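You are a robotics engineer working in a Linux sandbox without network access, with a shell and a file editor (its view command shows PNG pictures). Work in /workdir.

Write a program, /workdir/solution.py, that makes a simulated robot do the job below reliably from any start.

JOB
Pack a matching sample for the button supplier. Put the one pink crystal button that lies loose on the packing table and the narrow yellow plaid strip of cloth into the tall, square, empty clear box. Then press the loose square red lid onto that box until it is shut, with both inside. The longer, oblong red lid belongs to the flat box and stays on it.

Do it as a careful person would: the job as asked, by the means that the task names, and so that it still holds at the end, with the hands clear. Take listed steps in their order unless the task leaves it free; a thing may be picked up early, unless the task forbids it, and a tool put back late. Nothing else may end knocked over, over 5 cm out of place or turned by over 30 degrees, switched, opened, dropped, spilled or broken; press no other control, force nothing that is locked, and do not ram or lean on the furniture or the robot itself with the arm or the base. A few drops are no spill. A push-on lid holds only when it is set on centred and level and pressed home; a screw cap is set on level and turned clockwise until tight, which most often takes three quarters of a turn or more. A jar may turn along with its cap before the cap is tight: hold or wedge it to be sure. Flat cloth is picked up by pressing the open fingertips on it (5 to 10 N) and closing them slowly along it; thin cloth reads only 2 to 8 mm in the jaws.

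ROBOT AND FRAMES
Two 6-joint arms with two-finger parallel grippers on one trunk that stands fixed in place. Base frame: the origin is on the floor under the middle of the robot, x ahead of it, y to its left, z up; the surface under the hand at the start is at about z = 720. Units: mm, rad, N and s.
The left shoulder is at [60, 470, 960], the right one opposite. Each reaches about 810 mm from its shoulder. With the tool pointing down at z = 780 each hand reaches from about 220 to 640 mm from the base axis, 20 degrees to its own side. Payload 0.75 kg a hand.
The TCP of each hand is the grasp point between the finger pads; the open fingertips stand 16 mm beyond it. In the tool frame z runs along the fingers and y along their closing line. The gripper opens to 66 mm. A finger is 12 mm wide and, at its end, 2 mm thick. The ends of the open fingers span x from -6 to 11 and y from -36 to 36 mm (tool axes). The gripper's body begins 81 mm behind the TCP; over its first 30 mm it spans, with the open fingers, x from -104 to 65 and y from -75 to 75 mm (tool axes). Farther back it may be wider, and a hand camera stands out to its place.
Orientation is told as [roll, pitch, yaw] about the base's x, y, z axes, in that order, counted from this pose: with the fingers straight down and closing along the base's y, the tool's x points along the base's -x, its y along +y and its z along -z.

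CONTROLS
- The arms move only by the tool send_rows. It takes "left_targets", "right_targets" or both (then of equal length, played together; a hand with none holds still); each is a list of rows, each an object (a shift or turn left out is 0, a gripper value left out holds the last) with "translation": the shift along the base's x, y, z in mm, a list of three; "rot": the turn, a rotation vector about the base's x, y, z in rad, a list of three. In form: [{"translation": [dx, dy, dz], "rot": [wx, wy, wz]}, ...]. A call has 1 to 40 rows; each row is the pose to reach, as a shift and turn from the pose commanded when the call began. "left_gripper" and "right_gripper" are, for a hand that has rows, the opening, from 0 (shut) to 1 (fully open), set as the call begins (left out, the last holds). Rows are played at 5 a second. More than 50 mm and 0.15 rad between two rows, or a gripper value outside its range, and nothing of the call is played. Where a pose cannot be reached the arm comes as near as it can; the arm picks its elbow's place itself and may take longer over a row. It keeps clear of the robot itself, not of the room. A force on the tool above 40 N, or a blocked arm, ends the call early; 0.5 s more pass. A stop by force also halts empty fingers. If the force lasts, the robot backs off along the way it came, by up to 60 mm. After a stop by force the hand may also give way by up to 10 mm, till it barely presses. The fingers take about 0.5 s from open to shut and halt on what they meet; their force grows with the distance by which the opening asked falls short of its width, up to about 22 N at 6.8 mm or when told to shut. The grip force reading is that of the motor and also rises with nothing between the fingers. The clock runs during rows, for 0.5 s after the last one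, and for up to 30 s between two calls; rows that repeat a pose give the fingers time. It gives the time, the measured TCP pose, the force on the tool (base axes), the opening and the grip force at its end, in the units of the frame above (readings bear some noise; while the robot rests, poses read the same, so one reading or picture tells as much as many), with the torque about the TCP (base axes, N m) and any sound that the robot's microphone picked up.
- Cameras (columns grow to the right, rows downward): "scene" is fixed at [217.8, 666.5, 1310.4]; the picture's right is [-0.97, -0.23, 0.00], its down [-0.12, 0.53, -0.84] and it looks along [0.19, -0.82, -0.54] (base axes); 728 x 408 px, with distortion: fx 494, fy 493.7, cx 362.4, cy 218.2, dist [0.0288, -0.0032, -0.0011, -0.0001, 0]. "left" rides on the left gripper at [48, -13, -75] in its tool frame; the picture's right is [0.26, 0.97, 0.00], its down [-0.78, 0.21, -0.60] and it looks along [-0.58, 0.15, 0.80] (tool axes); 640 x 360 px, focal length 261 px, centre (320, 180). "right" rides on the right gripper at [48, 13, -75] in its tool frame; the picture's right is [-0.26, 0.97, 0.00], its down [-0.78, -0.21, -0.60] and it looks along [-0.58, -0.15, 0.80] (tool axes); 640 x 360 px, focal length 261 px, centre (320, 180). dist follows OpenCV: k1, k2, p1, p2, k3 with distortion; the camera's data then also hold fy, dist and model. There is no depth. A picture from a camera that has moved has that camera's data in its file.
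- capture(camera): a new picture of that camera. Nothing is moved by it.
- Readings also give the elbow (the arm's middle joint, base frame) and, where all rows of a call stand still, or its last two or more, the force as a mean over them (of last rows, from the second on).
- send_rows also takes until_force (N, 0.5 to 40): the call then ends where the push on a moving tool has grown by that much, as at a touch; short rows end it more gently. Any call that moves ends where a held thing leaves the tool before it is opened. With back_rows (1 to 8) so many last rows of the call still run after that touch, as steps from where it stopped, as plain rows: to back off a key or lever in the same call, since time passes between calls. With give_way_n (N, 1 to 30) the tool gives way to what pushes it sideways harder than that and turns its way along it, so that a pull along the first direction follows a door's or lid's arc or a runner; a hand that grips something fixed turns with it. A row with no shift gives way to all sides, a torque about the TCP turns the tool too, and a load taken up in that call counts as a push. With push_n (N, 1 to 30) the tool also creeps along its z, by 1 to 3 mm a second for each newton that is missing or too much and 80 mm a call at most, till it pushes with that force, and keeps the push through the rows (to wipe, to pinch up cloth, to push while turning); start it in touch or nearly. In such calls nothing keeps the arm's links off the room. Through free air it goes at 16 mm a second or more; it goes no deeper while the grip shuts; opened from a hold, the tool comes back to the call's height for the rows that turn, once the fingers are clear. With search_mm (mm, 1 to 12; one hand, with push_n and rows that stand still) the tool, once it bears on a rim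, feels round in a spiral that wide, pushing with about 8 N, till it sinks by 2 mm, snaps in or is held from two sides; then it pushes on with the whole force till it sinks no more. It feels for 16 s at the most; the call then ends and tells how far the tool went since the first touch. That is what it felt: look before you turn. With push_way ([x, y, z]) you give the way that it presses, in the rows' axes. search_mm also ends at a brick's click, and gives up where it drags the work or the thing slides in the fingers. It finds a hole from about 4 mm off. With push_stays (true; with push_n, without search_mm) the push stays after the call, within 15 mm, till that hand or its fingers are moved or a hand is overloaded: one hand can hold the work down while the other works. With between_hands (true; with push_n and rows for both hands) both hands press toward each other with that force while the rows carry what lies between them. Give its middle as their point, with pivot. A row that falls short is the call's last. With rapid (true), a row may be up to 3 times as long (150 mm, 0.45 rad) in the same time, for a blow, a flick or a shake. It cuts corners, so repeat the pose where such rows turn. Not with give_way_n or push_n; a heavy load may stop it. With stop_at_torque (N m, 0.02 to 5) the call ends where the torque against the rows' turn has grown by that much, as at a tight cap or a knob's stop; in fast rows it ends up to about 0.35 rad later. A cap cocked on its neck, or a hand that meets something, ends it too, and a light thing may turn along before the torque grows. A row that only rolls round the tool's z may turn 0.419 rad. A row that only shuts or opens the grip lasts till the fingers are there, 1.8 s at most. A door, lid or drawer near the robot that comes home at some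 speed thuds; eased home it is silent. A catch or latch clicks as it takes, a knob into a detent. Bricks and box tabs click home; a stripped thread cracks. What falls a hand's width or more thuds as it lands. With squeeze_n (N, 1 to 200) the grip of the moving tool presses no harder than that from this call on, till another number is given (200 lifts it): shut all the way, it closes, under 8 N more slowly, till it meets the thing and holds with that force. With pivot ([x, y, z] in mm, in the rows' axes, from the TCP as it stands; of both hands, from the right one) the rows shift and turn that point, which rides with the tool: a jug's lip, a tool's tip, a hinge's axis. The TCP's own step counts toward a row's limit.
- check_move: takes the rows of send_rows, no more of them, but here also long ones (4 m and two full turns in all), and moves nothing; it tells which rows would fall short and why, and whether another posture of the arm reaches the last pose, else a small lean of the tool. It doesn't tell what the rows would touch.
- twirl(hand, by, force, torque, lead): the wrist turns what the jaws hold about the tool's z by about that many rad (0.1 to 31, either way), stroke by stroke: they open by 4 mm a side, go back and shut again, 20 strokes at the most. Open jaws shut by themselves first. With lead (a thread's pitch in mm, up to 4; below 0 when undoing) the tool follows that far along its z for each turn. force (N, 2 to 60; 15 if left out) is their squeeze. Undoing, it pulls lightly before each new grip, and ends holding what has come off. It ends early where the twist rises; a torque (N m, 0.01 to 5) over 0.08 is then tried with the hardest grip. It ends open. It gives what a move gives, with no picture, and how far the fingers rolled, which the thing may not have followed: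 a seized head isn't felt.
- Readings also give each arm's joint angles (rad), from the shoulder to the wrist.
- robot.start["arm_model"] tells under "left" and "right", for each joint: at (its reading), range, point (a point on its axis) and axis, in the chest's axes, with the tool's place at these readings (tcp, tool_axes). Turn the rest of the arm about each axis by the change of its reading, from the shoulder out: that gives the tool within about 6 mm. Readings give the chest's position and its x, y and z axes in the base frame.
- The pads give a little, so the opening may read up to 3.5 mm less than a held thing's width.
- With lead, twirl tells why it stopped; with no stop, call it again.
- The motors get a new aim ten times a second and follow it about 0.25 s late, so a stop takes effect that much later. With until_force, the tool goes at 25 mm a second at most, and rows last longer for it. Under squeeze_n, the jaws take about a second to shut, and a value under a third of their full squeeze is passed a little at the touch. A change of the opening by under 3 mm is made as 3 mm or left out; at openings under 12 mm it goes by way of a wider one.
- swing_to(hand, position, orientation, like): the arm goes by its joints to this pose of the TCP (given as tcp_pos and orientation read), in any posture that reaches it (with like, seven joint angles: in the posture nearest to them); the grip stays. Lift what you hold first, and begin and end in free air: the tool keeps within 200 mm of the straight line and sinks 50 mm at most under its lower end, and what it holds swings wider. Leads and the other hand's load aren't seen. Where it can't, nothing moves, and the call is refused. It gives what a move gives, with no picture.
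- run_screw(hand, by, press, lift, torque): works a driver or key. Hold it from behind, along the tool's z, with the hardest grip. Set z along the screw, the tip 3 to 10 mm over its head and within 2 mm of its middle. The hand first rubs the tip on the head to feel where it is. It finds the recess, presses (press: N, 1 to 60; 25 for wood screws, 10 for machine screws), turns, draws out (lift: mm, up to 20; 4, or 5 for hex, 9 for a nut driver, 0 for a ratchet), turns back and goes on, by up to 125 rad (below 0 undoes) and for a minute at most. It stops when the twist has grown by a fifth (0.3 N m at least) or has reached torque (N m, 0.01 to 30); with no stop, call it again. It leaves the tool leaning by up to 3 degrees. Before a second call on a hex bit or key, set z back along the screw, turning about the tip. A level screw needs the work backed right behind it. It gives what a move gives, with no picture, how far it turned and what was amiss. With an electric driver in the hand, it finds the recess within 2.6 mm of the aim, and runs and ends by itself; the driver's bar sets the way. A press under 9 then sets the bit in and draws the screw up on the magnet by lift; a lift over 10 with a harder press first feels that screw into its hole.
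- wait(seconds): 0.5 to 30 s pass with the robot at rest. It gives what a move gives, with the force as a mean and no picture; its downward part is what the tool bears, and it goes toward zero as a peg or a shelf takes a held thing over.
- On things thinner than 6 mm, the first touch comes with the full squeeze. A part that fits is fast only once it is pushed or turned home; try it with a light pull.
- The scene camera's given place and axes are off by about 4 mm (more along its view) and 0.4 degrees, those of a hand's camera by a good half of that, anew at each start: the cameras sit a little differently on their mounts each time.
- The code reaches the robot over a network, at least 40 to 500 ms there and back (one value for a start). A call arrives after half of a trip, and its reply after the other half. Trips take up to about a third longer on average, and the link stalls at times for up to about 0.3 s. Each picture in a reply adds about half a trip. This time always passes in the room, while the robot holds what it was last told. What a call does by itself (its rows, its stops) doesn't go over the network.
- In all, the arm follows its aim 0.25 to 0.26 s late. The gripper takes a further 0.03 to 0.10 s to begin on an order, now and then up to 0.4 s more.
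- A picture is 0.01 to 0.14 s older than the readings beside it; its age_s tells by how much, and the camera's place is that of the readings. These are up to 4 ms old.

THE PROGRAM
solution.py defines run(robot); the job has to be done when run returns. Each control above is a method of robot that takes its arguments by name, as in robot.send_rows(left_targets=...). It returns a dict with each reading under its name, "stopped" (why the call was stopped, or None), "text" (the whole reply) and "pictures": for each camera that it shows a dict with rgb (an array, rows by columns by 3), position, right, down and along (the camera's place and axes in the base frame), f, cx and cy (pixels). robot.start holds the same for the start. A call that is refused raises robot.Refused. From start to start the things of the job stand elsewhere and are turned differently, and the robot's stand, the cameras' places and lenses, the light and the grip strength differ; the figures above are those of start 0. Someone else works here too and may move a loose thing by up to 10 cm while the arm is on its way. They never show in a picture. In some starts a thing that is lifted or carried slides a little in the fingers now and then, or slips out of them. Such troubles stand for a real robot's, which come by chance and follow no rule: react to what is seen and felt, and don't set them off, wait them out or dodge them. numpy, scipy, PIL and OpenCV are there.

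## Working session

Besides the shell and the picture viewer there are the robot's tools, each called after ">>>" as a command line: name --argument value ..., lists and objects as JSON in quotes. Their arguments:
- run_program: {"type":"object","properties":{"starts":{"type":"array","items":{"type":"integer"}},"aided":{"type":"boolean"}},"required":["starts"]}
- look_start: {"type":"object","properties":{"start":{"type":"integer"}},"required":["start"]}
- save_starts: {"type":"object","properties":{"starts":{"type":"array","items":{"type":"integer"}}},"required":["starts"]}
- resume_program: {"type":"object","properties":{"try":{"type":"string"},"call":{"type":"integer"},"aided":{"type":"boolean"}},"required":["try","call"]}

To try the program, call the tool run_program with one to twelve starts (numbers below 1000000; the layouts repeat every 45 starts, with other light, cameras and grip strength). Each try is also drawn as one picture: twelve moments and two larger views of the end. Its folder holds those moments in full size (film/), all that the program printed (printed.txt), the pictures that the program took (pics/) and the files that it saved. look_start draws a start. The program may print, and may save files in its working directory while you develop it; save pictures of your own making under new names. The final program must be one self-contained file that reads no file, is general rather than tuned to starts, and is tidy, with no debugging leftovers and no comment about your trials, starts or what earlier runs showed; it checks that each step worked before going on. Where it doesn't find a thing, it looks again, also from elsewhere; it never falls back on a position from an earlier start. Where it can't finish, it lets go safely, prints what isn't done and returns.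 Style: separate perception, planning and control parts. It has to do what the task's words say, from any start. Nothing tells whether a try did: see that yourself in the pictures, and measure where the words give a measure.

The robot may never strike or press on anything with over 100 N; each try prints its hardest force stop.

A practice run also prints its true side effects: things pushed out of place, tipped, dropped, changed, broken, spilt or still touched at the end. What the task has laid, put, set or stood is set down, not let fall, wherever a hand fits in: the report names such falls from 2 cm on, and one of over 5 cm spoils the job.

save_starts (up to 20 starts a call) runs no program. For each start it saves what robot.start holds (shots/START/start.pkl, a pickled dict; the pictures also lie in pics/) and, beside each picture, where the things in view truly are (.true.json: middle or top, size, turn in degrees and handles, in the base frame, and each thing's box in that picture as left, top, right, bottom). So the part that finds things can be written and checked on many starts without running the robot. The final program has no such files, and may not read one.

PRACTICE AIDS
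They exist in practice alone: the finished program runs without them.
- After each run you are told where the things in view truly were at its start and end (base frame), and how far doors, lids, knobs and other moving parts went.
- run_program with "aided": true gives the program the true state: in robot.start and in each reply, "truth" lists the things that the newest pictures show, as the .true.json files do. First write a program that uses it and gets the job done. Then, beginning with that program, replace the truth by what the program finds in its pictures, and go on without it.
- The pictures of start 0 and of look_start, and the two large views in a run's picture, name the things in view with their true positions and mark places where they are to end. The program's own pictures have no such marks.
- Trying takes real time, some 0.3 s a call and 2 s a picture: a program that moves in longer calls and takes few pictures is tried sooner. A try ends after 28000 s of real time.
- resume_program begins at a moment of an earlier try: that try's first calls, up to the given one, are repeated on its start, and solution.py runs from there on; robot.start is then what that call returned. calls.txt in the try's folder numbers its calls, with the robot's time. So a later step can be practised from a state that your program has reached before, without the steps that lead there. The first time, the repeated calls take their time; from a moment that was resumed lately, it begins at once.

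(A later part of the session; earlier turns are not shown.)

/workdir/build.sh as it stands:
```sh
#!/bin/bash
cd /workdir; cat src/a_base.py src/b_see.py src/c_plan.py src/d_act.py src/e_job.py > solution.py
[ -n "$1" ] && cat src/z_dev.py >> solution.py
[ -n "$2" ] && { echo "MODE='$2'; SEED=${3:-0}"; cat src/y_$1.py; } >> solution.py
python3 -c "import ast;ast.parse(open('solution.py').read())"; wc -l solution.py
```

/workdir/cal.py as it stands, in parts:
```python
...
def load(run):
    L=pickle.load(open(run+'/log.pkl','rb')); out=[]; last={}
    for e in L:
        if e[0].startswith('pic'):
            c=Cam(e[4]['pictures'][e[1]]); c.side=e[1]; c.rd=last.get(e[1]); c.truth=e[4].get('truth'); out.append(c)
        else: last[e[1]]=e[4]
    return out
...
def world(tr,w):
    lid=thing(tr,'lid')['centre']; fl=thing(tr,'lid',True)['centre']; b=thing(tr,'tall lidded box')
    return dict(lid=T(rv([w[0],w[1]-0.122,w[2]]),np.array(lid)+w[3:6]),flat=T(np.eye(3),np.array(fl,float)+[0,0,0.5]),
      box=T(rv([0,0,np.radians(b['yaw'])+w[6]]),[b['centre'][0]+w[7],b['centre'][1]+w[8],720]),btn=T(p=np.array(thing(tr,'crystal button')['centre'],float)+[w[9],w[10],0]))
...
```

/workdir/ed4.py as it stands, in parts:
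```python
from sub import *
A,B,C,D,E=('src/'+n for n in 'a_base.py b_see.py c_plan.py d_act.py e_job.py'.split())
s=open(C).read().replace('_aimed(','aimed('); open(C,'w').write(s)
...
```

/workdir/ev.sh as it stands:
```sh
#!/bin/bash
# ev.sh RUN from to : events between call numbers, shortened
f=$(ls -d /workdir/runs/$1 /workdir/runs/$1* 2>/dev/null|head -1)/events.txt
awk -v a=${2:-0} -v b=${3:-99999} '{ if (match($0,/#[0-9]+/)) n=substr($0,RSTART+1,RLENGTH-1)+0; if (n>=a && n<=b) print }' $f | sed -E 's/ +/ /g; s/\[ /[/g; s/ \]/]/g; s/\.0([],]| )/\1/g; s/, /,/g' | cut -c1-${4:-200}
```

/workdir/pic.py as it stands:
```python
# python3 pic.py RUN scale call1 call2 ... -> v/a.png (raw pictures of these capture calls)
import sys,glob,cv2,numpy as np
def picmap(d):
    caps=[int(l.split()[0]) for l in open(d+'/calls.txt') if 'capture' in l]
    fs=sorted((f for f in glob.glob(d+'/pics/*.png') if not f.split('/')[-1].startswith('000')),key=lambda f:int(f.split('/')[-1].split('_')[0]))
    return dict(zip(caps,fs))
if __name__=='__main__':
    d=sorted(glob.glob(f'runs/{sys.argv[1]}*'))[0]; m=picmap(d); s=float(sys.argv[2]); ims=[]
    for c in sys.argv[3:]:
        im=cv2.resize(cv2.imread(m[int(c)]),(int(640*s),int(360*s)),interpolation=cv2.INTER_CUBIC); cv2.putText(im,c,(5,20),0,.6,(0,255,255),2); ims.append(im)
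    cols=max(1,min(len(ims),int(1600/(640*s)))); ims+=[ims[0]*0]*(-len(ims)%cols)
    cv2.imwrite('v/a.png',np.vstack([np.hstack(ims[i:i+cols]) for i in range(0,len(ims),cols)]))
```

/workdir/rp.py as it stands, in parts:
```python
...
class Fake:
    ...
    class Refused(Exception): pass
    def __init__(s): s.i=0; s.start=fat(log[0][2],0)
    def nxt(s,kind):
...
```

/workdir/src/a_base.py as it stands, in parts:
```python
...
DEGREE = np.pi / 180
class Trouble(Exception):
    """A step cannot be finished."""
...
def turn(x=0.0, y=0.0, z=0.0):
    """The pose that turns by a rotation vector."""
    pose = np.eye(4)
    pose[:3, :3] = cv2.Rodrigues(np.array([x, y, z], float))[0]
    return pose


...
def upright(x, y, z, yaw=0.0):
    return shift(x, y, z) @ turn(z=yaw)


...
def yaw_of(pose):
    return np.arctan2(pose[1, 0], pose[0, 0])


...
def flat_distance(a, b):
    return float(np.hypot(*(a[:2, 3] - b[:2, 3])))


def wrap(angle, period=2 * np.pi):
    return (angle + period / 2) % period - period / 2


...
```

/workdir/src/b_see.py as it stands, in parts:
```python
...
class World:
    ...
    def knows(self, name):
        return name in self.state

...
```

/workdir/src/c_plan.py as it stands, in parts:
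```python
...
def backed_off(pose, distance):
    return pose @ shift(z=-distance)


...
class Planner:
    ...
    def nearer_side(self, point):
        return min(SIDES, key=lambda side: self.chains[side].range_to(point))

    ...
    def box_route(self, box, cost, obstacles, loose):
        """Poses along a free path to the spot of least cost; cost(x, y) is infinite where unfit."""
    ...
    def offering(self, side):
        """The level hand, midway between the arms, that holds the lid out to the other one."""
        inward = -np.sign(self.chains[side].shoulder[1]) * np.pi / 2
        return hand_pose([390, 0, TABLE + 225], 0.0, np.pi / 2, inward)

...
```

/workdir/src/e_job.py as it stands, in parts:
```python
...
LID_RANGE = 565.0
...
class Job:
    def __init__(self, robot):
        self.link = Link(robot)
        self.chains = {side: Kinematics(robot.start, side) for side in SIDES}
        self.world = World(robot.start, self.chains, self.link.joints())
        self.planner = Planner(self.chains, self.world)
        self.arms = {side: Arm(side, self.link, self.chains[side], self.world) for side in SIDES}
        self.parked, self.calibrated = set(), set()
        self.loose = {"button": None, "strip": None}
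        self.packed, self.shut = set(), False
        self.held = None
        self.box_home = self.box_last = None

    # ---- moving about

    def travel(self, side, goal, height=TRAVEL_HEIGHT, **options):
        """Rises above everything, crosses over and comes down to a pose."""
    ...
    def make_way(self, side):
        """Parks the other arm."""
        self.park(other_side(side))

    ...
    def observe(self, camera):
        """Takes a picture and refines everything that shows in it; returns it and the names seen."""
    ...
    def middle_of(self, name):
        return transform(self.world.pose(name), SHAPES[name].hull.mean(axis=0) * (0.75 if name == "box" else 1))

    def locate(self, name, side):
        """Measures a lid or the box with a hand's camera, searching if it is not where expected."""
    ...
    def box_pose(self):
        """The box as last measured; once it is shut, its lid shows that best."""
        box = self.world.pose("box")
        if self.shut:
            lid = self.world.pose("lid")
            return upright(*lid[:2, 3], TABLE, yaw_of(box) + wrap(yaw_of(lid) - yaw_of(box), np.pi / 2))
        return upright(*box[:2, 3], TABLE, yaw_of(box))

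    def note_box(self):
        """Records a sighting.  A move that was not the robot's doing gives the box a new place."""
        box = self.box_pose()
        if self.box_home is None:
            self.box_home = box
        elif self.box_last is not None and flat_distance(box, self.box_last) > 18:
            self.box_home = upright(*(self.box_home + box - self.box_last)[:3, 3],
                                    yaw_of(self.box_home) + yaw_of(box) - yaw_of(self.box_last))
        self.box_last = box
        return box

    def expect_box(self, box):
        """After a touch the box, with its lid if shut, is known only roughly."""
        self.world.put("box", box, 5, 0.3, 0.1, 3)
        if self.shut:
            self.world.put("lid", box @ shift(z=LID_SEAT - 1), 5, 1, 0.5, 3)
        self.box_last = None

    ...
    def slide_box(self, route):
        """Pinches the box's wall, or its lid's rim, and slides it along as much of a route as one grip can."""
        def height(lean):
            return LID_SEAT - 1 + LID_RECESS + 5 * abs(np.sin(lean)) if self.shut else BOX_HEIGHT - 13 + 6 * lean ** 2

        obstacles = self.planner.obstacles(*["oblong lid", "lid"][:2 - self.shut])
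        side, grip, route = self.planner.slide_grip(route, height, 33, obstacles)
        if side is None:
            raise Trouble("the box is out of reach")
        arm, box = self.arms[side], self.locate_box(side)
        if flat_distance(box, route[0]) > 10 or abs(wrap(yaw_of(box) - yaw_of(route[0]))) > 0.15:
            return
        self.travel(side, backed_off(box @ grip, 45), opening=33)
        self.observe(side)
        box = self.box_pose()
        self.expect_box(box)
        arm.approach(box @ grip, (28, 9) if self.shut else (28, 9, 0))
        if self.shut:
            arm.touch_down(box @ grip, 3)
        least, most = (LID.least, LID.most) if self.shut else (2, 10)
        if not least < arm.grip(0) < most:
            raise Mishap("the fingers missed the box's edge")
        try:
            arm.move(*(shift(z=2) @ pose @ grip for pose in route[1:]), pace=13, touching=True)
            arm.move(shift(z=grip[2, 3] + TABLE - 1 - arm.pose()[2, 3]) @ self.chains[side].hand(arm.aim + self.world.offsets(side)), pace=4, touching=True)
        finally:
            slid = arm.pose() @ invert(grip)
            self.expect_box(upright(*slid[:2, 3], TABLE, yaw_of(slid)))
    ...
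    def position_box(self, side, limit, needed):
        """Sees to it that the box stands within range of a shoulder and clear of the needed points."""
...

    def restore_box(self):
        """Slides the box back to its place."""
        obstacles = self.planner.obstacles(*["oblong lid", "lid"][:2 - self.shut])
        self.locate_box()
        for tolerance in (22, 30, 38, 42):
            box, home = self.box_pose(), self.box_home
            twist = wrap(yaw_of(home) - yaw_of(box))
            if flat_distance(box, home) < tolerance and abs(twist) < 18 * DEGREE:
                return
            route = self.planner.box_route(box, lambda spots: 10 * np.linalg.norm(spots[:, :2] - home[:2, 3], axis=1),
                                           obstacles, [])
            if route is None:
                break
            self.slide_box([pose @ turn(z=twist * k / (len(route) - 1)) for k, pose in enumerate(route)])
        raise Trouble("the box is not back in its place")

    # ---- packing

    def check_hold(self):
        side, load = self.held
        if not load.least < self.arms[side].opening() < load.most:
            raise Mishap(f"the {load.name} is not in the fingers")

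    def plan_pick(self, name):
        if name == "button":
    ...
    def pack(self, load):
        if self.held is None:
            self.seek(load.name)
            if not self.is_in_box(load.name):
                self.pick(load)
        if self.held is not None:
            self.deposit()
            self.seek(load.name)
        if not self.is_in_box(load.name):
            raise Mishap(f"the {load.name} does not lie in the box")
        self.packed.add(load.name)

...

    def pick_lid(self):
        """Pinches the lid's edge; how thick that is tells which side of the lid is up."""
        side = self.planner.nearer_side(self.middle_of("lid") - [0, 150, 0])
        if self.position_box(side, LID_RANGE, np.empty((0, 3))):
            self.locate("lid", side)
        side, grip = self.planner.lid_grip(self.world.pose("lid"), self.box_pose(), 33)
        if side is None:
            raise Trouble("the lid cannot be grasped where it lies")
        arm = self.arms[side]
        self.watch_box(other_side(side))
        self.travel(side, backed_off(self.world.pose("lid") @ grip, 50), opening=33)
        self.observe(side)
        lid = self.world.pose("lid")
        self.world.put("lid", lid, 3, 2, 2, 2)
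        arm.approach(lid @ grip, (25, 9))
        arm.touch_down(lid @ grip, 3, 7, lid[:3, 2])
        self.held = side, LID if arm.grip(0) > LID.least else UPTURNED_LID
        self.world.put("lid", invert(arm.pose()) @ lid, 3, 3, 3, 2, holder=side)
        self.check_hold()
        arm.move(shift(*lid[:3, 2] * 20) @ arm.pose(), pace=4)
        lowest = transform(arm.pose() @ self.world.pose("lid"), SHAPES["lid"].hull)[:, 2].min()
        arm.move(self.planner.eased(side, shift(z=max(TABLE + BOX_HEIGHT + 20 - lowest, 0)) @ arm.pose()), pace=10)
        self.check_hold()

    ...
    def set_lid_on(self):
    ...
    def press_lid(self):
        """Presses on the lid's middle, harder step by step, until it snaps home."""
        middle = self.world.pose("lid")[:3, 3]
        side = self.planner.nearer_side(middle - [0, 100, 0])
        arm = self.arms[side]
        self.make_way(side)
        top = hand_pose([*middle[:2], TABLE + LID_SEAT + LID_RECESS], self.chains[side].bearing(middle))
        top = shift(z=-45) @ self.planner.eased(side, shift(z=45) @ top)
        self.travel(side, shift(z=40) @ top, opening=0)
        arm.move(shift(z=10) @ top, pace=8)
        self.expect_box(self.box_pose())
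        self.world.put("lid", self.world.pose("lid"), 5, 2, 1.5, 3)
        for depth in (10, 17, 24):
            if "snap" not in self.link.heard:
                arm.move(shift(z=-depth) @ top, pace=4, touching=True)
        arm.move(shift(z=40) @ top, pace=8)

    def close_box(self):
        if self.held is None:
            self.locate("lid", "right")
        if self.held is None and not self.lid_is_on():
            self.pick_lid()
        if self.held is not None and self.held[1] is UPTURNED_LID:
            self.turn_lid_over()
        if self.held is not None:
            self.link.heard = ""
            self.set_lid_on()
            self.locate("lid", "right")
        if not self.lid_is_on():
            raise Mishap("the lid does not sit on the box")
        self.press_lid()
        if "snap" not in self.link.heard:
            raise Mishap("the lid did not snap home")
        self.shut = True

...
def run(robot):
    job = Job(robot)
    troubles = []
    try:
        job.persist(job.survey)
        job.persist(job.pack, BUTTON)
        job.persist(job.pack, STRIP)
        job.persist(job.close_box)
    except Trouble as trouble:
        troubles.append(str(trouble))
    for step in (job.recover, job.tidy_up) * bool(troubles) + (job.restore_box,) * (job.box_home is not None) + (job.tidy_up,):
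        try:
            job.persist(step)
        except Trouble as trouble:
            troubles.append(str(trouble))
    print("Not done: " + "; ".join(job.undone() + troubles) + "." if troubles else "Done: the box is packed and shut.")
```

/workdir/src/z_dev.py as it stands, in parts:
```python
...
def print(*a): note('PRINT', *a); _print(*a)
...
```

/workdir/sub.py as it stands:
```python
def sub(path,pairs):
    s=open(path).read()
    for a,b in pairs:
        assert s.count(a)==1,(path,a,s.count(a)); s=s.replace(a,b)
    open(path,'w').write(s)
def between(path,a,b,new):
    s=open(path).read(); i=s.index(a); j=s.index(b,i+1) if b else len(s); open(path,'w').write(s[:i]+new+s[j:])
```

```bash
cd /workdir; ./ev.sh 028_start13 74 180 180 | sed -E 's/ str [0-9]+ ?//; s/box\[[^]]*\] y[-0-9]+ t[0-9.]+ T/boxT/'
```

```text
 mv #74 r [452.7 -129.3 860.4] miss [1.4 1.6 -0.5] op 11 F [2.8,1.8,-7.5]
== turn_lid_over #74 t=117.4
 mv #75 l [290. 400. 1000.] miss [3. -3.2 6.8] op 65.8 F [1.4,0.3,-8.5]
 mv #76 r [390. 0. 945.] miss [-7.2 -1.9 -10.1] op 11 F [13.6,8.4,-10.7]
 mv #77 l [319.4 192.1 1005.5] miss [-2.9 -0.9 -10.3] op 65.8 F [1.9,1.3,4.4]
 see #78 left lid:0.89/0.54/0 obl:0.83/0.54/1 box:0.88/0.58/2 boxT[342,4,766] y15 t0 lid[382. 4.3 993.4] y-175 t90.2 T[381,3,992] y-178 t90
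 mv #79 l [354.2 107.8 1002.2] miss [-1.1 -0.7 -3.8] op 65.8 F [-9.3,6.1,3.6]
 see #80 left lid:0.75/0.46/1 obl:0.84/0.47/1 box:0.97/0.50/1 boxT[342,4,766] y15 t0 lid[381.8 3.1 994.1] y179 t89.9 T[381,3,992] y-178 t90
 mv #81 l [379.5 58.2 939.2] miss [0.4 1.4 0.4] op 29.8 F [-8.3,7.2,4.8]
 mv #82 l [379.7 33.2 939.2] miss [-0.4 0.2 -0.2] op 29.8 F [-8.5,7.9,4.6]
 mv #83 l [379.8 17.2 939.2] miss [0.3 -1.2 -0.6] op 29.8 F [-8.2,8.9,4.8]
 mv #84 l [379.8 12.2 939.2] miss [0.3 -0.1 -0.1] op 29.8 F [-8.4,8.6,4.5]
 grip l 0 -> 2.0
 grip r 26 -> 25.9
 mv #88 r [382. -92.4 943.5] miss [-1.3 1.5 4.5] op 26 F [11.7,8.1,-9.6]
 mv #89 r [290. -400. 1000.] miss [6.1 -4.7 11.3] op 66 F [12.3,2.7,4.7]
 mv #90 l [330. 188. 945.] miss [7.2 1.6 9.] op 1.9 F [11.6,-11.4,0.9]
== set_down #90 t=154.0
 mv #91 l [354.5 215. 779.] miss [-2.5 3. -3.7] op 1.9 F [1.9,-1.9,5.5]
 mv #92 l [354.5 215. 749.] miss [-1. -0.2 -1.8] op 1.9 F [-6,6.2,5.5]
 mv #93 l [354.5 215. 734.] miss [2.1 -1.3 0.5] op 1.9 F [-3.1,2.3,5.8]
 grip l 26 -> 25.9
PRINT Trying again: turned over on purpose.
== recover #94 t=161.9
 grip l 25.9 -> 25.9
 mv #96 l [356.4 213.9 774.5] miss [0.2 1.1 1.8] op 25.9 F [-0.5,1.1,-9.8]
 mv #97 l [356.6 215. 855.] miss [0.2 0.6 0.3] op 25.9 F [-1.5,-0.8,-9.1]
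== close_box #97 t=166.8
 mv #98 l [290. 400. 1000.] miss [0.9 1.4 8.4] op 65.9 F [1.9,-1.4,-7.5]
 mv #99 r [296.7 66.4 900.7] miss [-6. -4.3 -17.4] op 66 F [-8.6,-21.3,-1.7]
 see #100 right lid:0.81/0.66/1 obl:- box:1.00/0.33/0 lid[361.4 159.4 726.4] y90 t1.3 T[353,155,728] y-179 t180
== pick_lid #100 t=172.5
== position_box #100 t=172.5 left
 mv #101 r [280.3 -235.6 947.2] miss [2.6 1.1 11.6] op 66 F [11,9.7,-2.3]
 see #102 right lid:0.41/0.41/5 obl:0.86/0.81/4 box:0.92/0.68/1 boxT[342,4,766] y15 t0
 mv #104 l [362.4 214.4 781.6] miss [-13.2 1.4 -11.6] op 32.9 F [2.5,-1.6,5.6]
 see #105 left lid:0.87/0.38/4 obl:- box:-
 mv #106 l [362.1 213.9 756.6] miss [0.6 1.2 0.3] op 32.9 F [1.3,-2.8,6.1]
 mv #107 l [361.9 213.6 740.6] miss [0.7 -1.8 0.1] op 32.9 F [-4.9,5.1,6.5]
 grip l 0 -> 2.0
 mv #116 l [362.6 215.7 746.] miss [1.3 0.9 3.5] op 1.9 F [8.9,-7.2,-9.1]
 mv #117 l [363.9 216.6 841.6] miss [1.2 -1.2 -1.5] op 2 F [-0.8,0.5,-8.9]
== turn_lid_over #117 t=203.3
 mv #118 r [290. -400. 1000.] miss [2.2 2.9 -4.8] op 66 F [-9.8,-5,-5.4]
 mv #120 l [390. 0. 945.] miss [2.1 3.9 -12.8] op 1.9 F [2.3,-0.5,3.8]
 mv #121 r [338.5 -184.6 884.] miss [-9.6 2.5 -1.5] op 66 F [5,-0.5,4.2]
 see #122 right lid:0.95/0.59/3 obl:0.77/0.55/0 box:- lid[399. 11.2 869.6] y-77 t93.9 T[396,10,869] y2 t93
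 mv #123 r [372.7 -94.1 870.] miss [-1.2 0.7 -5.1] op 66 F [-8.6,-6.1,9.6]
 see #124 right lid:0.75/0.38/2 obl:0.60/0.17/2 box:- lid[398.2 10.9 869.4] y-72 t93.7 T[396,10,869] y2 t93
 mv #125 r [400. -47.5 920.7] miss [0.4 0.4 -2.1] op 30 F [-1.9,-3.2,-9.7]
 mv #126 r [399.7 -22.5 922.3] miss [-0.2 -1.7 1.8] op 30 F [-10.7,-8.9,6.6]
 mv #127 r [399.5 -6.6 923.3] miss [-0. 1.9 -2.5] op 30 F [-10.6,-9.6,7]
 mv #128 r [399.5 -1.6 923.7] miss [1.2 -0.4 -0.5] op 30 F [-11,-8.5,6.8]
 grip r 0 -> 10.9
 grip l 26 -> 25.6
 mv #132 l [391.2 96.1 932.1] miss [-1.3 -0.8 4.] op 26 F [9.9,-7,-9.8]
 mv #133 l [290. 400. 1000.] miss [4.4 3.7 12.3] op 66 F [11.1,-1.8,5.4]
 mv #134 r [330. -188. 945.] miss [6. 0.3 8.6] op 10.9 F [13.3,12.7,1]
== set_lid_on #134 t=244.9
 mv #135 l [279. 240.1 943.9] miss [-4.5 2.5 -9.1] op 66 F [1.5,2.6,6.9]
 see #136 left lid:0.96/0.88/1 obl:0.95/0.88/2 box:- lid[333.5 -243.3 948.8] y92 t1.2 T[335,-243,948] y1 t1
 find box left True box:0.92/0.83/1 box:0.45/0.31/0 box:0.92/0.83/1 [275.8 -36.6 720.]
 mv #137 r [211.7 -48.8 849.1] miss [-1.2 -3.2 -2.7] op 10.9 F [-3,-14.4,1.4]
 see #138 right lid:1.00/0.31/1 obl:- box:-
 see #139 left lid:0.99/0.59/0 obl:0.96/0.86/2 box:0.79/0.45/0 boxT[277,-35,766] y7 t0 lid[264.3 -50. 848.3] y-177 t10.7 T[265,-49,848] y94 t10
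 mv #140 r [213. -49.8 834.9] miss [0.2 -0.3 -0.1] op 10.9 F [0.2,3.3,5.6]
 mv #141 r [213. -49.8 824.9] miss [-0.1 -0.5 0.1] op 10.9 F [1.2,3.5,5.8]
 mv #142 r [233.7 -25. 816.] miss [-0.7 0.4 2.1] op 11 F [-6.8,-18.1,6.2]touch
 grip r 22 -> 21.7
 !! snap None
 mv #144 r [233.3 -24.9 862.6] miss [-0.5 -0.6 -5.1] op 22 F [-0.5,0.4,-8.2]
 see #145 left lid:0.97/0.71/1 obl:1.00/0.92/0 box:0.92/0.28/1 boxT[291,-21,766] y4 t0 lid[290.9 -22.7 812.4] y-176 t0.2 T[291,-22,813] y94 t0
 mv #146 l [290. 400. 1000.] miss [3.5 -5.7 5.8] op 66 F [4.2,0.2,-6]
 mv #147 r [250.2 -68.4 1005.5] miss [1.6 0.7 2.6] op 65.5 F [-1.1,1.6,-8.7]
 see #148 right lid:1.00/1.00/0 obl:0.81/0.81/1 box:- lid[291.2 -22.7 812.6] y-176 t0.2 T[291,-22,813] y94 t0
== press_lid #148 t=271.4
 mv #149 r [291.2 -22.7 857.5] miss [-2.5 -0.8 -1.9] op 0 F [-8.5,-17.2,1.5]
 mv #150 r [291.2 -22.7 827.5] miss [1.5 -0.1 0.3] op 0 F [1.2,3.5,5.7]
 mv #151 r [291.2 -22.7 857.5] miss [-0.1 -0.2 -1.1] op 0 F [0.1,1.2,-8.9]
== restore_box #151 t=276.9
 mv #152 r [250.6 -68.4 1005.7] miss [2.6 1.5 3.5] op 66 F [1.2,0.9,-7.8]
 see #153 right lid:1.00/1.00/0 obl:0.82/0.82/0 box:- lid[291.1 -22.8 812.7] y-176 t0.5 T[291,-22,813] y94 t0
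== slide_box #153 t=278.8
 mv #154 r [290. -400. 1000.] miss [-3.9 0.5 3.9] op 66 F [12.3,5.6,3.5]
 mv #155 l [250.5 25. 1003.3] miss [-2.1 -0.6 -16.8] op 66 F [-7.3,19.7,-7.1]
 see #156 left lid:0.94/0.84/3 obl:0.97/0.77/0 box:- lid[291.2 -22.9 813.4] y-176 t0.1 T[291,-22,813] y94 t0
 mv #157 l [287.3 32. 861.5] miss [-0.3 1.4 -0.1] op 33 F [-2.1,1.4,3.4]
 see #158 left lid:1.00/0.32/0 obl:- box:- lid[291.1 -22.9 813.5] y-176 t0.2 T[291,-22,813] y94 t0
 mv #159 l [287.3 32. 844.5] miss [-0.4 0.1 -0.2] op 33 F [0.7,-4.2,5.9]
 mv #160 l [287.3 32. 825.5] miss [0.7 0.4 -1.3] op 33 F [-1.6,1.7,4.9]
 mv #162 l [287.3 32. 820.5] miss [-1.5 0.6 -1.5] op 33 F [-3.5,6.8,3]touch
 mv #165 l [287.3 32. 814.5] miss [-1.6 0.8 3.] op 32.6 F [-3,5,8.6]touch
 grip l 0 -> 11.0
 mv #167 l [371.1 104.9 818.5] miss [-0.3 -0.2 -0.1] op 11 F [12.3,-15,-5.5]touch
 mv #168 l [371.1 104.9 815.6] miss [0.1 -0.6 1.4] op 11 F [2.5,-3,7.9]touch
 grip l 28 -> 27.8
 mv #170 l [371.1 104.8 861.4] miss [1.5 -1. 3.1] op 28.1 F [-0.6,-0.3,-8.4]
 mv #171 l [325.4 87.3 1002.1] miss [-1.8 0.1 1.9] op 66 F [0.4,0.1,-8]
 see #172 left lid:0.93/0.93/2 obl:1.00/0.98/2 box:- lid[378.3 43.6 812.2] y4 t0.4 T[378,44,813] y94 t0
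 mv #173 l [290. 400. 1000.] miss [1.6 1.6 8.] op 66 F [11.3,-3.2,2.1]
PRINT Done: the box is packed and shut.
cpu 6.833476008
```

```bash
cd /workdir; cat > ed5.py <<'EOF'
from sub import *
A,B,C,D,E=('src/'+n for n in 'a_base.py b_see.py c_plan.py d_act.py e_job.py'.split())
sub(C,[('TABLE + 225]','TABLE + 280]')])
between(E,'    def note_box(','    def expect_box(',
'''    def note_box(self):
        """Records a sighting.  An unexplained move gives the box a new place, or a second one if it may be the robot's doing."""
        box, last = self.box_pose(), self.box_last
        if not self.box_touched:
            self.box_homes = [box]
        elif last is not None and 18 < flat_distance(box, last) < 110:
            home = self.box_homes[-1]
            self.box_homes[1:] = [upright(*(home + box - last)[:3, 3], yaw_of(home) + yaw_of(box) - yaw_of(last))]
        self.box_last = box
        return box

''')
sub(E,[('''        self.box_home = self.box_last = None
''','''        self.box_homes, self.box_last, self.box_touched = [], None, False
'''),
('''        self.box_last = None

    def locate_box''','''        self.box_last, self.box_touched = None, True

    def locate_box'''),
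('(job.box_home is not None)','job.box_touched'),
('''        self.travel(side, backed_off(box @ grip, 45), opening=33)
        self.observe(side)
        box = self.box_pose()
''','''        self.travel(side, backed_off(box @ grip, 45), opening=33)
        if ("lid" if self.shut else "box") not in self.observe(side)[1]:
            if flat_distance(box, self.locate_box(side)) > 6:
                return
            self.make_way(side)
            self.travel(side, backed_off(box @ grip, 45), opening=33)
        box = self.note_box()
'''),
('''        arm, box = self.arms[side], self.locate_box(side)
        if flat_distance(box, route[0]) > 10 or abs(wrap(yaw_of(box) - yaw_of(route[0]))) > 0.15:
            return
''','''        arm, box = self.arms[side], self.locate_box(side)
        if flat_distance(box, route[0]) > 10 or abs(wrap(yaw_of(box) - yaw_of(route[0]))) > 0.15:
            return
        self.make_way(side)
'''),
('''        side = self.planner.nearer_side(self.middle_of("lid") - [0, 150, 0])
        if self.position_box(side, LID_RANGE, np.empty((0, 3))):
            self.locate("lid", side)
''','''        if self.position_box(self.lid_side(), LID_RANGE, np.empty((0, 3))):
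            self.locate("lid", self.lid_side())
'''),
('''    def pick_lid(self):
''','''    def lid_side(self):
        return self.planner.nearer_side(self.middle_of("lid") - [0, 150, 0]) if self.world.knows("lid") else "right"

    def pick_lid(self):
'''),
('''        if self.held is None:
            self.locate("lid", "right")
''','''        if self.held is None:
            self.locate("lid", self.lid_side())
'''),
('''            self.set_lid_on()
            self.locate("lid", "right")
''','''            self.set_lid_on()
            self.locate("lid", self.lid_side())
'''),
('''        side = self.planner.nearer_side(middle - [0, 100, 0])
        arm = self.arms[side]
''','''        side = self.lid_side()
        arm = self.arms[side]
''')])
between(E,'    def restore_box(','    # ---- packing',
'''    def restore_box(self):
        """Slides the box back to its place."""
        def misplacement(spots):
            return np.max([np.linalg.norm(spots[..., :2] - home[:2, 3], axis=-1) for home in self.box_homes], axis=0)

        obstacles = self.planner.obstacles(*["oblong lid", "lid"][:2 - self.shut])
        self.locate_box()
        for tolerance in (22, 30, 38, 42, 45):
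            box, homes = self.box_pose(), self.box_homes
            twist = np.mean([wrap(yaw_of(home) - yaw_of(box)) for home in homes])
            tolerance = max(tolerance, flat_distance(homes[0], homes[-1]) / 2 + 5)
            if misplacement(box[:3, 3]) < tolerance and abs(twist) < 18 * DEGREE:
                return
            route = self.planner.box_route(box, lambda spots: 10 * misplacement(spots), obstacles, [])
            if route is None:
                break
            self.slide_box([pose @ turn(z=twist * k / (len(route) - 1)) for k, pose in enumerate(route)])
        raise Trouble("the box is not back in its place")

''')
EOF
python3 ed5.py; ./build.sh drop lean 0; cat > sm.sh <<'EOF'
#!/bin/bash
# sm.sh RUN from to : short events (no plain moves)
./ev.sh $1 ${2:-0} ${3:-9999} 400 | grep -v "^ mv" | sed -E 's/box\[[^]]*\] y[-0-9]+ t[0-9.]+ T\[[^]]*\] y[-0-9]+ t0 ?//; s/ obl:[-0-9./]+//; s/ t=[0-9.]+//' | cut -c1-${4:-170}
EOF
chmod +x sm.sh
```

```text
1855 solution.py
```

>>> run_program --starts '[3,4,5,8]' --aided true

```text
start 3: the program ran to its end; ended at 247 s after 147 calls; force stops 0; side effects: none; picture: runs/029_start3/film.png
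truly, at the start (base frame, mm): crystal button middle [449.0, 107.0, 723.0], turned 98.0 degrees; tall lidded box middle [366.0, -21.0, 766.0], turned 67.0 degrees; plaid strip middle [426.0, 197.0, 721.0], its own corners [[383.0, 223.0, 721.0], [416.0, 154.0, 724.0], [451.0, 168.0, 721.0], [445.0, 204.0, 721.0]], 100% lying open; lid middle [397.0, -180.0, 791.0], turned -90.0 degrees; lid middle [440.0, -170.0, 779.0], turned 0.0 degrees; flat button box middle [440.0, -170.0, 750.0], turned 0.0 degrees; lilac crystal button middle [553.0, 187.0, 723.0], turned -6.0 degrees; lilac crystal button middle [564.0, 161.0, 723.0], turned 26.0 degrees; lilac crystal button middle [566.0, 180.0, 723.0], turned 4.0 degrees; lilac crystal button middle [567.0, 196.0, 723.0], turned -76.0 degrees; lilac crystal button middle [578.0, 168.0, 723.0], turned 86.0 degrees; small zip bag middle [584.0, 187.0, 724.0], its own corners [[532.0, 196.0, 725.0], [556.0, 142.0, 725.0], [637.0, 177.0, 722.0], [612.0, 232.0, 721.0]], 100% lying open; lilac crystal button middle [586.0, 187.0, 723.0], turned -86.0 degrees; lilac crystal button middle [581.0, 201.0, 723.0], turned -36.0 degrees; lilac crystal button middle [595.0, 175.0, 723.0], turned -28.0 degrees; square tub middle [590.0, -330.0, 754.0], turned -90.0 degrees
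truly, at the end (base frame, mm): crystal button middle [449.0, 107.0, 723.0], turned 98.0 degrees; tall lidded box middle [366.0, -21.0, 766.0], turned 67.0 degrees; plaid strip middle [426.0, 197.0, 721.0], its own corners [[383.0, 223.0, 721.0], [416.0, 154.0, 724.0], [451.0, 168.0, 721.0], [445.0, 204.0, 721.0]], 100% lying open; lilac crystal button middle [474.0, 399.0, 728.0], turned 55.0 degrees; lilac crystal button middle [475.0, 384.0, 728.0], turned 84.0 degrees; crystal button middle [473.0, 434.0, 727.0], turned -24.0 degrees; crystal button middle [474.0, 449.0, 727.0], turned -37.0 degrees; lilac crystal button middle [484.0, 374.0, 729.0], turned 42.0 degrees; lilac crystal button middle [488.0, 400.0, 730.0], turned 84.0 degrees; lilac crystal button middle [489.0, 387.0, 729.0], turned -66.0 degrees; lilac crystal button middle [498.0, 376.0, 732.0], turned -13.0 degrees; lilac crystal button middle [472.0, 484.0, 728.0], turned -72.0 degrees; narrow zip bag of seven lilac buttons middle [504.0, 388.0, 735.0], its own corners [[457.0, 411.0, 730.0], [460.0, 359.0, 729.0], [553.0, 364.0, 738.0], [549.0, 417.0, 739.0]], 100% lying open; lilac crystal button middle [501.0, 395.0, 732.0], turned -43.0 degrees; crystal button middle [491.0, 434.0, 727.0], turned 5.0 degrees; lilac crystal button middle [501.0, 430.0, 733.0], turned -53.0 degrees
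Trying again: dropped on purpose.
Trying again: the lid is not in the fingers.
Trying again: the lid is not in the fingers.
Trying again: the lid is not in the fingers.
Trying again: the lid is not in the fingers.
Not done: the lid is not shut; the lid is not in the fingers.

start 4: the program ran to its end; ended at 376 s after 179 calls; force stops 0; side effects: none; picture: runs/029_start4/film.png
truly, at the start (base frame, mm): crystal button middle [377.0, 161.0, 723.0], turned 41.0 degrees; tall lidded box middle [524.0, 120.0, 766.0], turned -178.0 degrees; plaid strip middle [426.0, 247.0, 721.0], its own corners [[383.0, 273.0, 721.0], [416.0, 204.0, 724.0], [451.0, 218.0, 721.0], [445.0, 254.0, 721.0]], 100% lying open; lid middle [397.0, -130.0, 791.0], turned -90.0 degrees; lid middle [440.0, -120.0, 779.0], turned 0.0 degrees; flat button box middle [440.0, -120.0, 750.0], turned 0.0 degrees; lilac crystal button middle [553.0, 237.0, 723.0], turned -6.0 degrees; lilac crystal button middle [564.0, 211.0, 723.0], turned 26.0 degrees; lilac crystal button middle [566.0, 230.0, 723.0], turned 4.0 degrees; lilac crystal button middle [567.0, 246.0, 723.0], turned -76.0 degrees; lilac crystal button middle [484.0, 424.0, 729.0], turned 42.0 degrees; lilac crystal button middle [475.0, 434.0, 728.0], turned 84.0 degrees; lilac crystal button middle [498.0, 426.0, 732.0], turned -13.0 degrees; lilac crystal button middle [578.0, 218.0, 723.0], turned 86.0 degrees; lilac crystal button middle [581.0, 251.0, 723.0], turned -36.0 degrees; small zip bag middle [584.0, 237.0, 724.0], its own corners [[532.0, 246.0, 725.0], [556.0, 192.0, 725.0], [637.0, 227.0, 722.0], [612.0, 282.0, 721.0]], 100% lying open
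truly, at the end (base frame, mm): crystal button middle [377.0, 161.0, 723.0], turned 41.0 degrees; tall lidded box middle [525.0, 118.0, 766.0], turned -179.0 degrees; plaid strip middle [426.0, 247.0, 721.0], its own corners [[383.0, 273.0, 721.0], [416.0, 204.0, 724.0], [451.0, 218.0, 721.0], [445.0, 254.0, 721.0]], 100% lying open; lid middle [287.0, -237.0, 728.0], turned 168.0 degrees; lilac crystal button middle [475.0, 434.0, 728.0], turned 84.0 degrees; lilac crystal button middle [474.0, 449.0, 728.0], turned 55.0 degrees; lilac crystal button middle [484.0, 424.0, 729.0], turned 42.0 degrees; lilac crystal button middle [489.0, 437.0, 729.0], turned -66.0 degrees; lilac crystal button middle [488.0, 450.0, 730.0], turned 84.0 degrees; lilac crystal button middle [498.0, 426.0, 732.0], turned -13.0 degrees; narrow zip bag of seven lilac buttons middle [504.0, 438.0, 735.0], its own corners [[457.0, 461.0, 730.0], [460.0, 409.0, 729.0], [553.0, 414.0, 738.0], [549.0, 467.0, 739.0]], 100% lying open; lilac crystal button middle [501.0, 445.0, 732.0], turned -43.0 degrees; lilac crystal button middle [501.0, 480.0, 733.0], turned -53.0 degrees; crystal button middle [491.0, 484.0, 727.0], turned 5.0 degrees; lilac crystal button middle [507.0, 432.0, 727.0], turned -59.0 degrees; narrow zip bag of eight lilac buttons middle [500.0, 492.0, 734.0], its own corners [[547.0, 468.0, 728.0], [544.0, 521.0, 729.0], [452.0, 516.0, 738.0], [455.0, 463.0, 737.0]], 100% lying open
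Trying again: the right hand was stopped: stopped in row 9 (right hand): the held thing left the tool; the commanded pose is now the measured one.
Trying again: the lid cannot be seen in the fingers.
Trying again: the lid cannot be seen in the fingers.
Trying again: the lid cannot be seen in the fingers.
Trying again: the lid cannot be seen in the fingers.
Not done: the lid is not shut; the lid cannot be seen in the fingers.

start 5: the program ran to its end; ended at 386 s after 215 calls; force stops 0; side effects: none; picture: runs/029_start5/film.png
truly, at the start (base frame, mm): crystal button middle [473.0, 184.0, 723.0], turned 64.0 degrees; tall lidded box middle [580.0, 79.0, 766.0], turned 154.0 degrees; plaid strip middle [476.0, 297.0, 721.0], its own corners [[433.0, 323.0, 721.0], [466.0, 254.0, 724.0], [501.0, 268.0, 721.0], [495.0, 304.0, 721.0]], 100% lying open; lid middle [447.0, -80.0, 791.0], turned -90.0 degrees; lid middle [490.0, -70.0, 779.0], turned 0.0 degrees; flat button box middle [490.0, -70.0, 750.0], turned 0.0 degrees; lilac crystal button middle [603.0, 287.0, 723.0], turned -6.0 degrees; lilac crystal button middle [614.0, 261.0, 723.0], turned 26.0 degrees; lilac crystal button middle [616.0, 280.0, 723.0], turned 4.0 degrees; lilac crystal button middle [617.0, 296.0, 723.0], turned -76.0 degrees; lilac crystal button middle [628.0, 268.0, 723.0], turned 86.0 degrees; small zip bag middle [634.0, 287.0, 724.0], its own corners [[582.0, 296.0, 725.0], [606.0, 242.0, 725.0], [687.0, 277.0, 722.0], [662.0, 332.0, 721.0]], 100% lying open; lilac crystal button middle [631.0, 301.0, 723.0], turned -36.0 degrees; lilac crystal button middle [636.0, 287.0, 723.0], turned -86.0 degrees; lilac crystal button middle [646.0, 275.0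, 723.0], turned -28.0 degrees; square tub middle [640.0, -230.0, 754.0], turned -90.0 degrees
truly, at the end (base frame, mm): crystal button middle [474.0, 183.0, 723.0], turned 64.0 degrees; tall lidded box middle [588.0, 36.0, 766.0], turned 155.0 degrees; plaid strip middle [476.0, 297.0, 721.0], its own corners [[433.0, 323.0, 721.0], [466.0, 254.0, 724.0], [501.0, 268.0, 721.0], [495.0, 304.0, 721.0]], 100% lying open; oblong tub middle [552.0, 542.0, 745.0], turned -87.0 degrees; lilac crystal button middle [616.0, 280.0, 723.0], turned 4.0 degrees
Trying again: dropped on purpose.
Trying again: the left hand was stopped: stopped in row 6 (left hand): the held thing left the tool; the commanded pose is now the measured one.
Trying again: the fingers missed the box's edge.
Done: the box is packed and shut.

start 8: the program ran to its end; ended at 211 s after 132 calls; force stops 0; side effects: none; picture: runs/029_start8/film.png
truly, at the start (base frame, mm): crystal button middle [374.0, 159.0, 723.0], turned -132.0 degrees; tall lidded box middle [572.0, 40.0, 766.0], turned -56.0 degrees; plaid strip middle [426.0, 247.0, 721.0], its own corners [[383.0, 273.0, 721.0], [416.0, 204.0, 724.0], [451.0, 218.0, 721.0], [445.0, 254.0, 721.0]], 100% lying open; lid middle [397.0, -130.0, 791.0], turned -90.0 degrees; lid middle [440.0, -120.0, 779.0], turned 0.0 degrees; flat button box middle [440.0, -120.0, 750.0], turned 0.0 degrees; lilac crystal button middle [552.0, 237.0, 723.0], turned -6.0 degrees; lilac crystal button middle [564.0, 212.0, 723.0], turned 26.0 degrees; square tub middle [590.0, -280.0, 754.0], turned -90.0 degrees; lilac crystal button middle [566.0, 230.0, 723.0], turned 5.0 degrees; lilac crystal button middle [578.0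, 218.0, 723.0], turned 86.0 degrees; lilac crystal button middle [567.0, 247.0, 723.0], turned -76.0 degrees; small zip bag middle [584.0, 237.0, 724.0], its own corners [[532.0, 246.0, 725.0], [556.0, 192.0, 725.0], [637.0, 228.0, 722.0], [612.0, 282.0, 721.0]], 100% lying open; lilac crystal button middle [586.0, 237.0, 723.0], turned -86.0 degrees; lilac crystal button middle [581.0, 251.0, 723.0], turned -36.0 degrees; lilac crystal button middle [595.0, 225.0, 723.0], turned -28.0 degrees
truly, at the end (base frame, mm): crystal button middle [374.0, 159.0, 723.0], turned -132.0 degrees; tall lidded box middle [576.0, 46.0, 766.0], turned -57.0 degrees; plaid strip middle [426.0, 247.0, 721.0], its own corners [[383.0, 273.0, 721.0], [416.0, 204.0, 724.0], [451.0, 218.0, 721.0], [445.0, 254.0, 721.0]], 100% lying open; lid middle [441.0, -124.0, 779.0], turned 1.0 degrees; flat button box middle [441.0, -124.0, 750.0], turned 1.0 degrees; lilac crystal button middle [552.0, 237.0, 723.0], turned -6.0 degrees; square tub middle [590.0, -280.0, 754.0], turned -90.0 degrees; lilac crystal button middle [567.0, 247.0, 723.0], turned -76.0 degrees; lilac crystal button middle [566.0, 230.0, 723.0], turned 5.0 degrees; lilac crystal button middle [581.0, 251.0, 723.0], turned -36.0 degrees; lilac crystal button middle [564.0, 212.0, 723.0], turned 26.0 degrees; small zip bag middle [584.0, 237.0, 724.0], its own corners [[532.0, 246.0, 725.0], [556.0, 192.0, 725.0], [637.0, 228.0, 722.0], [612.0, 282.0, 721.0]], 100% lying open; lilac crystal button middle [586.0, 237.0, 723.0], turned -86.0 degrees
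Trying again: dropped on purpose.
Done: the box is packed and shut.
```

```bash
cd /workdir; for s in 3 4; do echo "#### $s"; n=$(grep -m1 -o "== pick_lid #[0-9]*" runs/029_start$s/events.txt | grep -o "[0-9]*$"); ./sm.sh 029_start$s $n | sed -n '/grip r 0/,$p' | head -42; done
```

```text
#### 3
 grip r 0 -> 11.0
DROP [384.3 -89.7 905.1] 39.32910317624794
 grip r 30 -> 29.6
PRINT Trying again: dropped on purpose.
== recover #60
 grip r 26 -> 25.8
== close_box #61
 see #64 right lid:0.94/0.94/4 box:0.98/0.43/1 lid[343.5 -74. 813.] y-26 t7.8 T[338,-78,809] y-116 t20
== pick_lid #64
== position_box #64 right
 see #66 left lid:0.28/0.22/7 box:0.90/0.53/0 
 see #68 right lid:0.80/0.49/9 box:- lid[343.7 -74. 813.3] y-26 t8.7 T[338,-78,809] y-116 t20
 grip r 0 -> 0.0
PRINT Trying again: the lid is not in the fingers.
== recover #78
 grip r 26 -> 25.8
 grip r 25.8 -> 25.8
== close_box #82
 see #85 right lid:0.93/0.93/3 box:0.98/0.42/0 lid[343.8 -73.9 813.4] y-26 t8.2 T[338,-78,809] y-116 t20
== pick_lid #85
== position_box #85 right
 see #87 left lid:0.26/0.22/6 box:0.94/0.52/0 
 see #89 right lid:0.51/0.31/1 box:0.94/0.31/1 
 grip r 0 -> 0.0
PRINT Trying again: the lid is not in the fingers.
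== recover #99
 grip r 26 -> 25.8
 grip r 25.8 -> 25.8
== close_box #103
 see #106 right lid:0.95/0.95/3 box:0.98/0.42/0 lid[343.8 -73.6 813.1] y-26 t8.8 T[338,-78,809] y-116 t20
== pick_lid #106
== position_box #106 right
 see #108 left lid:0.29/0.23/7 box:0.93/0.53/0 
 see #110 right lid:0.79/0.49/3 box:- lid[343.7 -73.6 813.3] y-26 t9.1 T[338,-78,809] y-116 t20
 grip r 0 -> 0.0
PRINT Trying again: the lid is not in the fingers.
== recover #120
 grip r 26 -> 25.8
 grip r 25.8 -> 25.8
== close_box #124
 see #127 right lid:0.94/0.94/3 box:0.96/0.42/0 lid[343.8 -73.5 813.1] y-26 t8.4 T[338,-78,809] y-116 t20
== pick_lid #127
#### 4
 grip r 0 -> 11.2
DROP [279. -125.4 860.4] 7.052539092484249
 !! None stopped in row 9 (right hand): the held thing left the tool; the commanded pose is now the measured one
PRINT Trying again: the right hand was stopped: stopped in row 9 (right hand): the held thing left the tool; the commanded pose is now the measured one.
== recover #79
 grip r 26 -> 25.9
== close_box #80
 see #83 right lid:- box:0.97/0.86/1 
 find lid right False lid:0.84/0.41/0 lid:- lid:0.84/0.41/0 lid:- lid:- lid:- 
 see #85 right lid:- box:1.00/1.00/0 
 find lid right True lid:- lid:- lid:- lid:- lid:- lid:0.95/0.63/0 [226.5 -105.7 730.9]
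== confirm_lid #85 right
 see #87 right lid:0.85/0.55/1 box:0.99/0.68/0 lid[226.4 -105.8 731.6] y-90 t1.3 T[232,-106,728] y1 t180
 see #89 right lid:1.00/0.54/0 box:0.96/0.65/0 lid[226.3 -106. 731.4] y-90 t1.4 T[232,-106,728] y1 t180
== pick_lid #89
== position_box #89 right
 see #91 left lid:0.82/0.34/2 box:0.79/0.53/2 lid[225.9 -105.4 731.2] y-90 t1.3 T[232,-106,728] y1 t180
 see #93 right lid:0.97/0.42/1 box:- lid[226. -105.4 731.1] y-90 t1.1 T[232,-106,728] y1 t180
 grip r 0 -> 1.9
== turn_lid_over #105
 see #110 left lid:0.60/0.41/4 box:0.75/0.56/2 
 see #112 left lid:0.65/0.22/0 box:0.89/0.22/0
PRINT Trying again: the lid cannot be seen in the fingers.
== recover #112
 grip l 65.9 -> 65.9
== close_box #117
== turn_lid_over #117
 see #121 left lid:0.58/0.40/4 box:0.70/0.55/1 
 see #123 left lid:0.38/0.24/2 box:0.83/0.26/0 
PRINT Trying again: the lid cannot be seen in the fingers.
== recover #123
 grip l 65.9 -> 65.9
== close_box #128
== turn_lid_over #128
 see #132 left lid:0.56/0.41/4 box:0.72/0.57/0 
 see #134 left lid:0.34/0.20/1 box:0.89/0.28/0 
PRINT Trying again: the lid cannot be seen in the fingers.
== recover #134
 grip l 65.9 -> 65.9
== close_box #139
== turn_lid_over #139
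 see #143 left lid:0.62/0.46/9 box:0.73/0.56/0 
```

```bash
cd /workdir; python3 pic.py 029_start3 0.8 64 66 68; cp v/a.png v/b.png; python3 pic.py 029_start4 0.8 89 110 112; python3 -c "
import cv2,numpy as np
cv2.imwrite('v/a.png',np.vstack([cv2.imread('v/b.png'),cv2.imread('v/a.png')]))"; ./ev.sh 029_start4 93 112 200 | sed -E 's/ str [0-9]+ ?//'; python3 - <<'EOF'
import pickle
L=pickle.load(open('runs/029_start4/log.pkl','rb'))
for i in (110,112): print([ (x['name'],x['centre'],x['yaw'],x['tilt']) for x in L[i][2]['truth'] if x['name']=='lid'])
EOF
```

```text
 see #93 right lid:0.97/0.42/1 obl:- box:- lid[226. -105.4 731.1] y-90 t1.1 T[232,-106,728] y1 t180
 mv #94 r [226.7 -160.9 760.2] miss [2.6 -1.2 -1.5] op 33 F [-5.5,-8.7,5.7]
 mv #95 r [226.5 -160.6 744.3] miss [-0.7 1.7 -0.6] op 33 F [-1.9,-3.1,5.9]
 mv #99 r [226.4 -160.5 735.3] miss [2.1 -1.8 1.4] op 33 F [-1.7,-4.3,6.7]touch
 mv #100 r [226.3 -160.5 733.3] miss [2.2 -1.7 1.6] op 33 F [-2.3,-3.4,5.3]touch
 grip r 0 -> 1.9
 mv #104 r [229.7 -161.9 750.] miss [0. -4.5 0.7] op 1.9 F [1.9,5.1,-10.9]
 mv #105 r [229.8 -166.5 842.4] miss [1.4 2.1 1.3] op 2.2 F [0.2,1.2,-9.7]
== turn_lid_over #105 t=207.2
 mv #106 l [290. 400. 1000.] miss [1.5 -2.5 0.2] op 65.9 F [-10.7,2.5,-6.9]
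 mv #108 r [390. 0. 1000.] miss [15.7 -6.4 -8.2] op 1.9 F [1.5,-0.4,4.3]
 mv #109 l [354.2 187.1 949.1] miss [-5.3 -2.9 -4.7] op 65.9 F [3.7,1.4,4.5]
 see #110 left lid:0.60/0.41/4 obl:0.74/0.66/1 box:0.75/0.56/2 box[330. 12.4 720.] y2 t0 T[335,11,766] y-178 t0
 mv #111 l [381.1 102.3 940.5] miss [-1.1 -0.4 -4.9] op 65.9 F [-9.7,6.2,5.6]
 see #112 left lid:0.65/0.22/0 obl:0.70/0.47/0 box:0.89/0.22/0
PRINT Trying again: the lid cannot be seen in the fingers.
== recover #112 t=228.6
 grip l 65.9 -> 65.9
[('lid', [407.0, 5.0, 929.0], -150.0, 89), ('lid', [440.0, -120.0, 779.0], 0.0, 0)]
[('lid', [407.0, 4.0, 929.0], -150.0, 89), ('lid', [440.0, -120.0, 779.0], 0.0, 0)]
```

View /workdir/v/a.png

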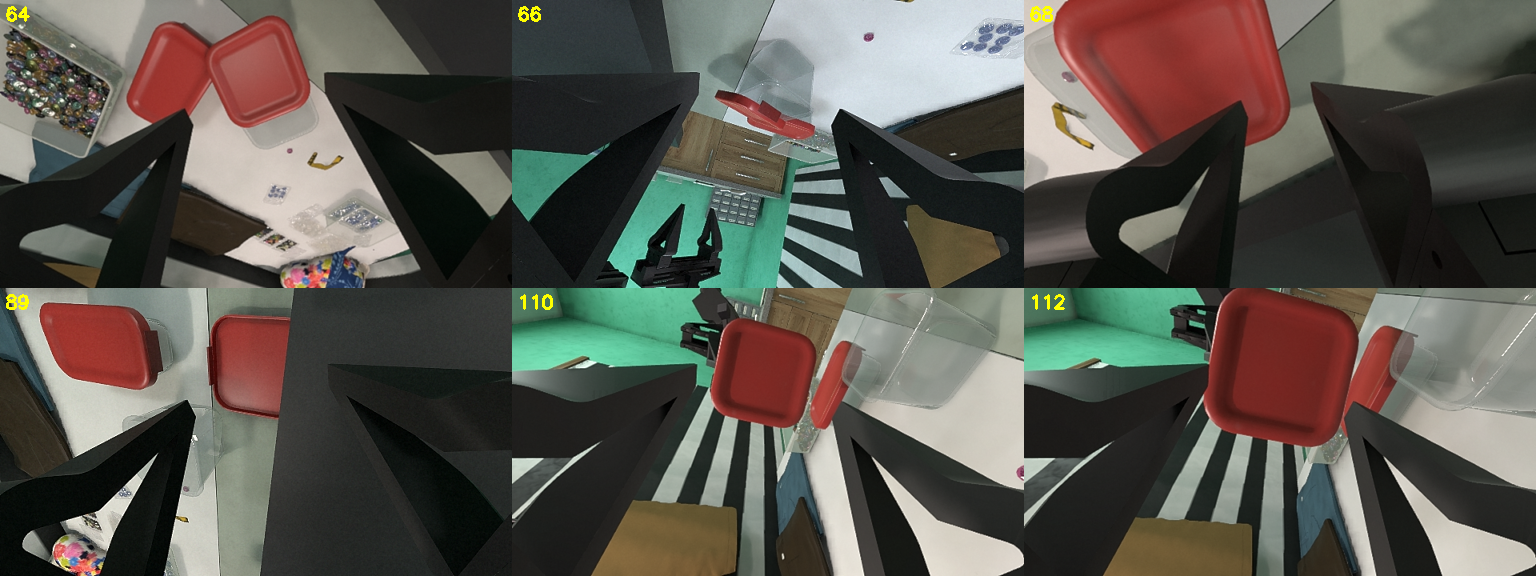

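```bash
cd /workdir; cat dbg.py; sed -i "s/def __init__(s): s.i=0; s.start/def __init__(s): s.i=0; s.start/" rp.py; python3 rp.py 029_start4 110 112 2>&1 | tail -3
```

```text
def drawfit(p,rgb,W,names,zoom=3,half=70,centre=None):
    im=cv2.resize(np.ascontiguousarray(rgb[...,::-1]),None,fx=zoom,fy=zoom,interpolation=cv2.INTER_CUBIC); cs=[]
    for nm in names:
        if not W.knows(nm): continue
        f=W.match(p,nm); view=f.view if f is not None else W._view(p,nm,W.state)[0]
        if view[2,3]<40: continue
        pts,px,n=silhouette(p,SHAPES[nm],view,160); tol=max(0.9,0.8*p.focal[0]/np.linalg.norm(view[:3,3])); fo,hi,d=find_edges(p,SHAPES[nm],px,n,int(np.ceil(2*max(1,tol/1.5))))
        cs.append(px.mean(0))
        for q,a,b,c in zip(px,fo,hi,d):
            col=(255,0,0) if b else (0,255,0) if a and abs(c)<tol else (0,255,255) if a else (255,0,255)
            if abs(q).max()<2000: cv2.circle(im,tuple(int(v) for v in (q+.5)*zoom),1,col,-1)
    if half is None: return im
    c=np.clip(cs[0] if centre is None else centre,half,np.array(rgb.shape[1::-1])-half).astype(int)
    return im[(c[1]-half)*zoom:(c[1]+half)*zoom,(c[0]-half)*zoom:(c[0]+half)*zoom]
def tile(ims,out,cols):
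    ims=list(ims)+[ims[0]*0]*(-len(ims)%cols)
    cv2.imwrite(out,np.vstack([np.hstack(ims[i:i+cols]) for i in range(0,len(ims),cols)]))
  File "<string>", line 66, in transform
ValueError: setting an array element with a sequence. The requested array has an inhomogeneous shape after 1 dimensions. The detected shape was (7,) + inhomogeneous part.
```

View /workdir/v/rp.png

```text
The path /workdir/v/rp.png does not exist. Please provide a valid path.
```

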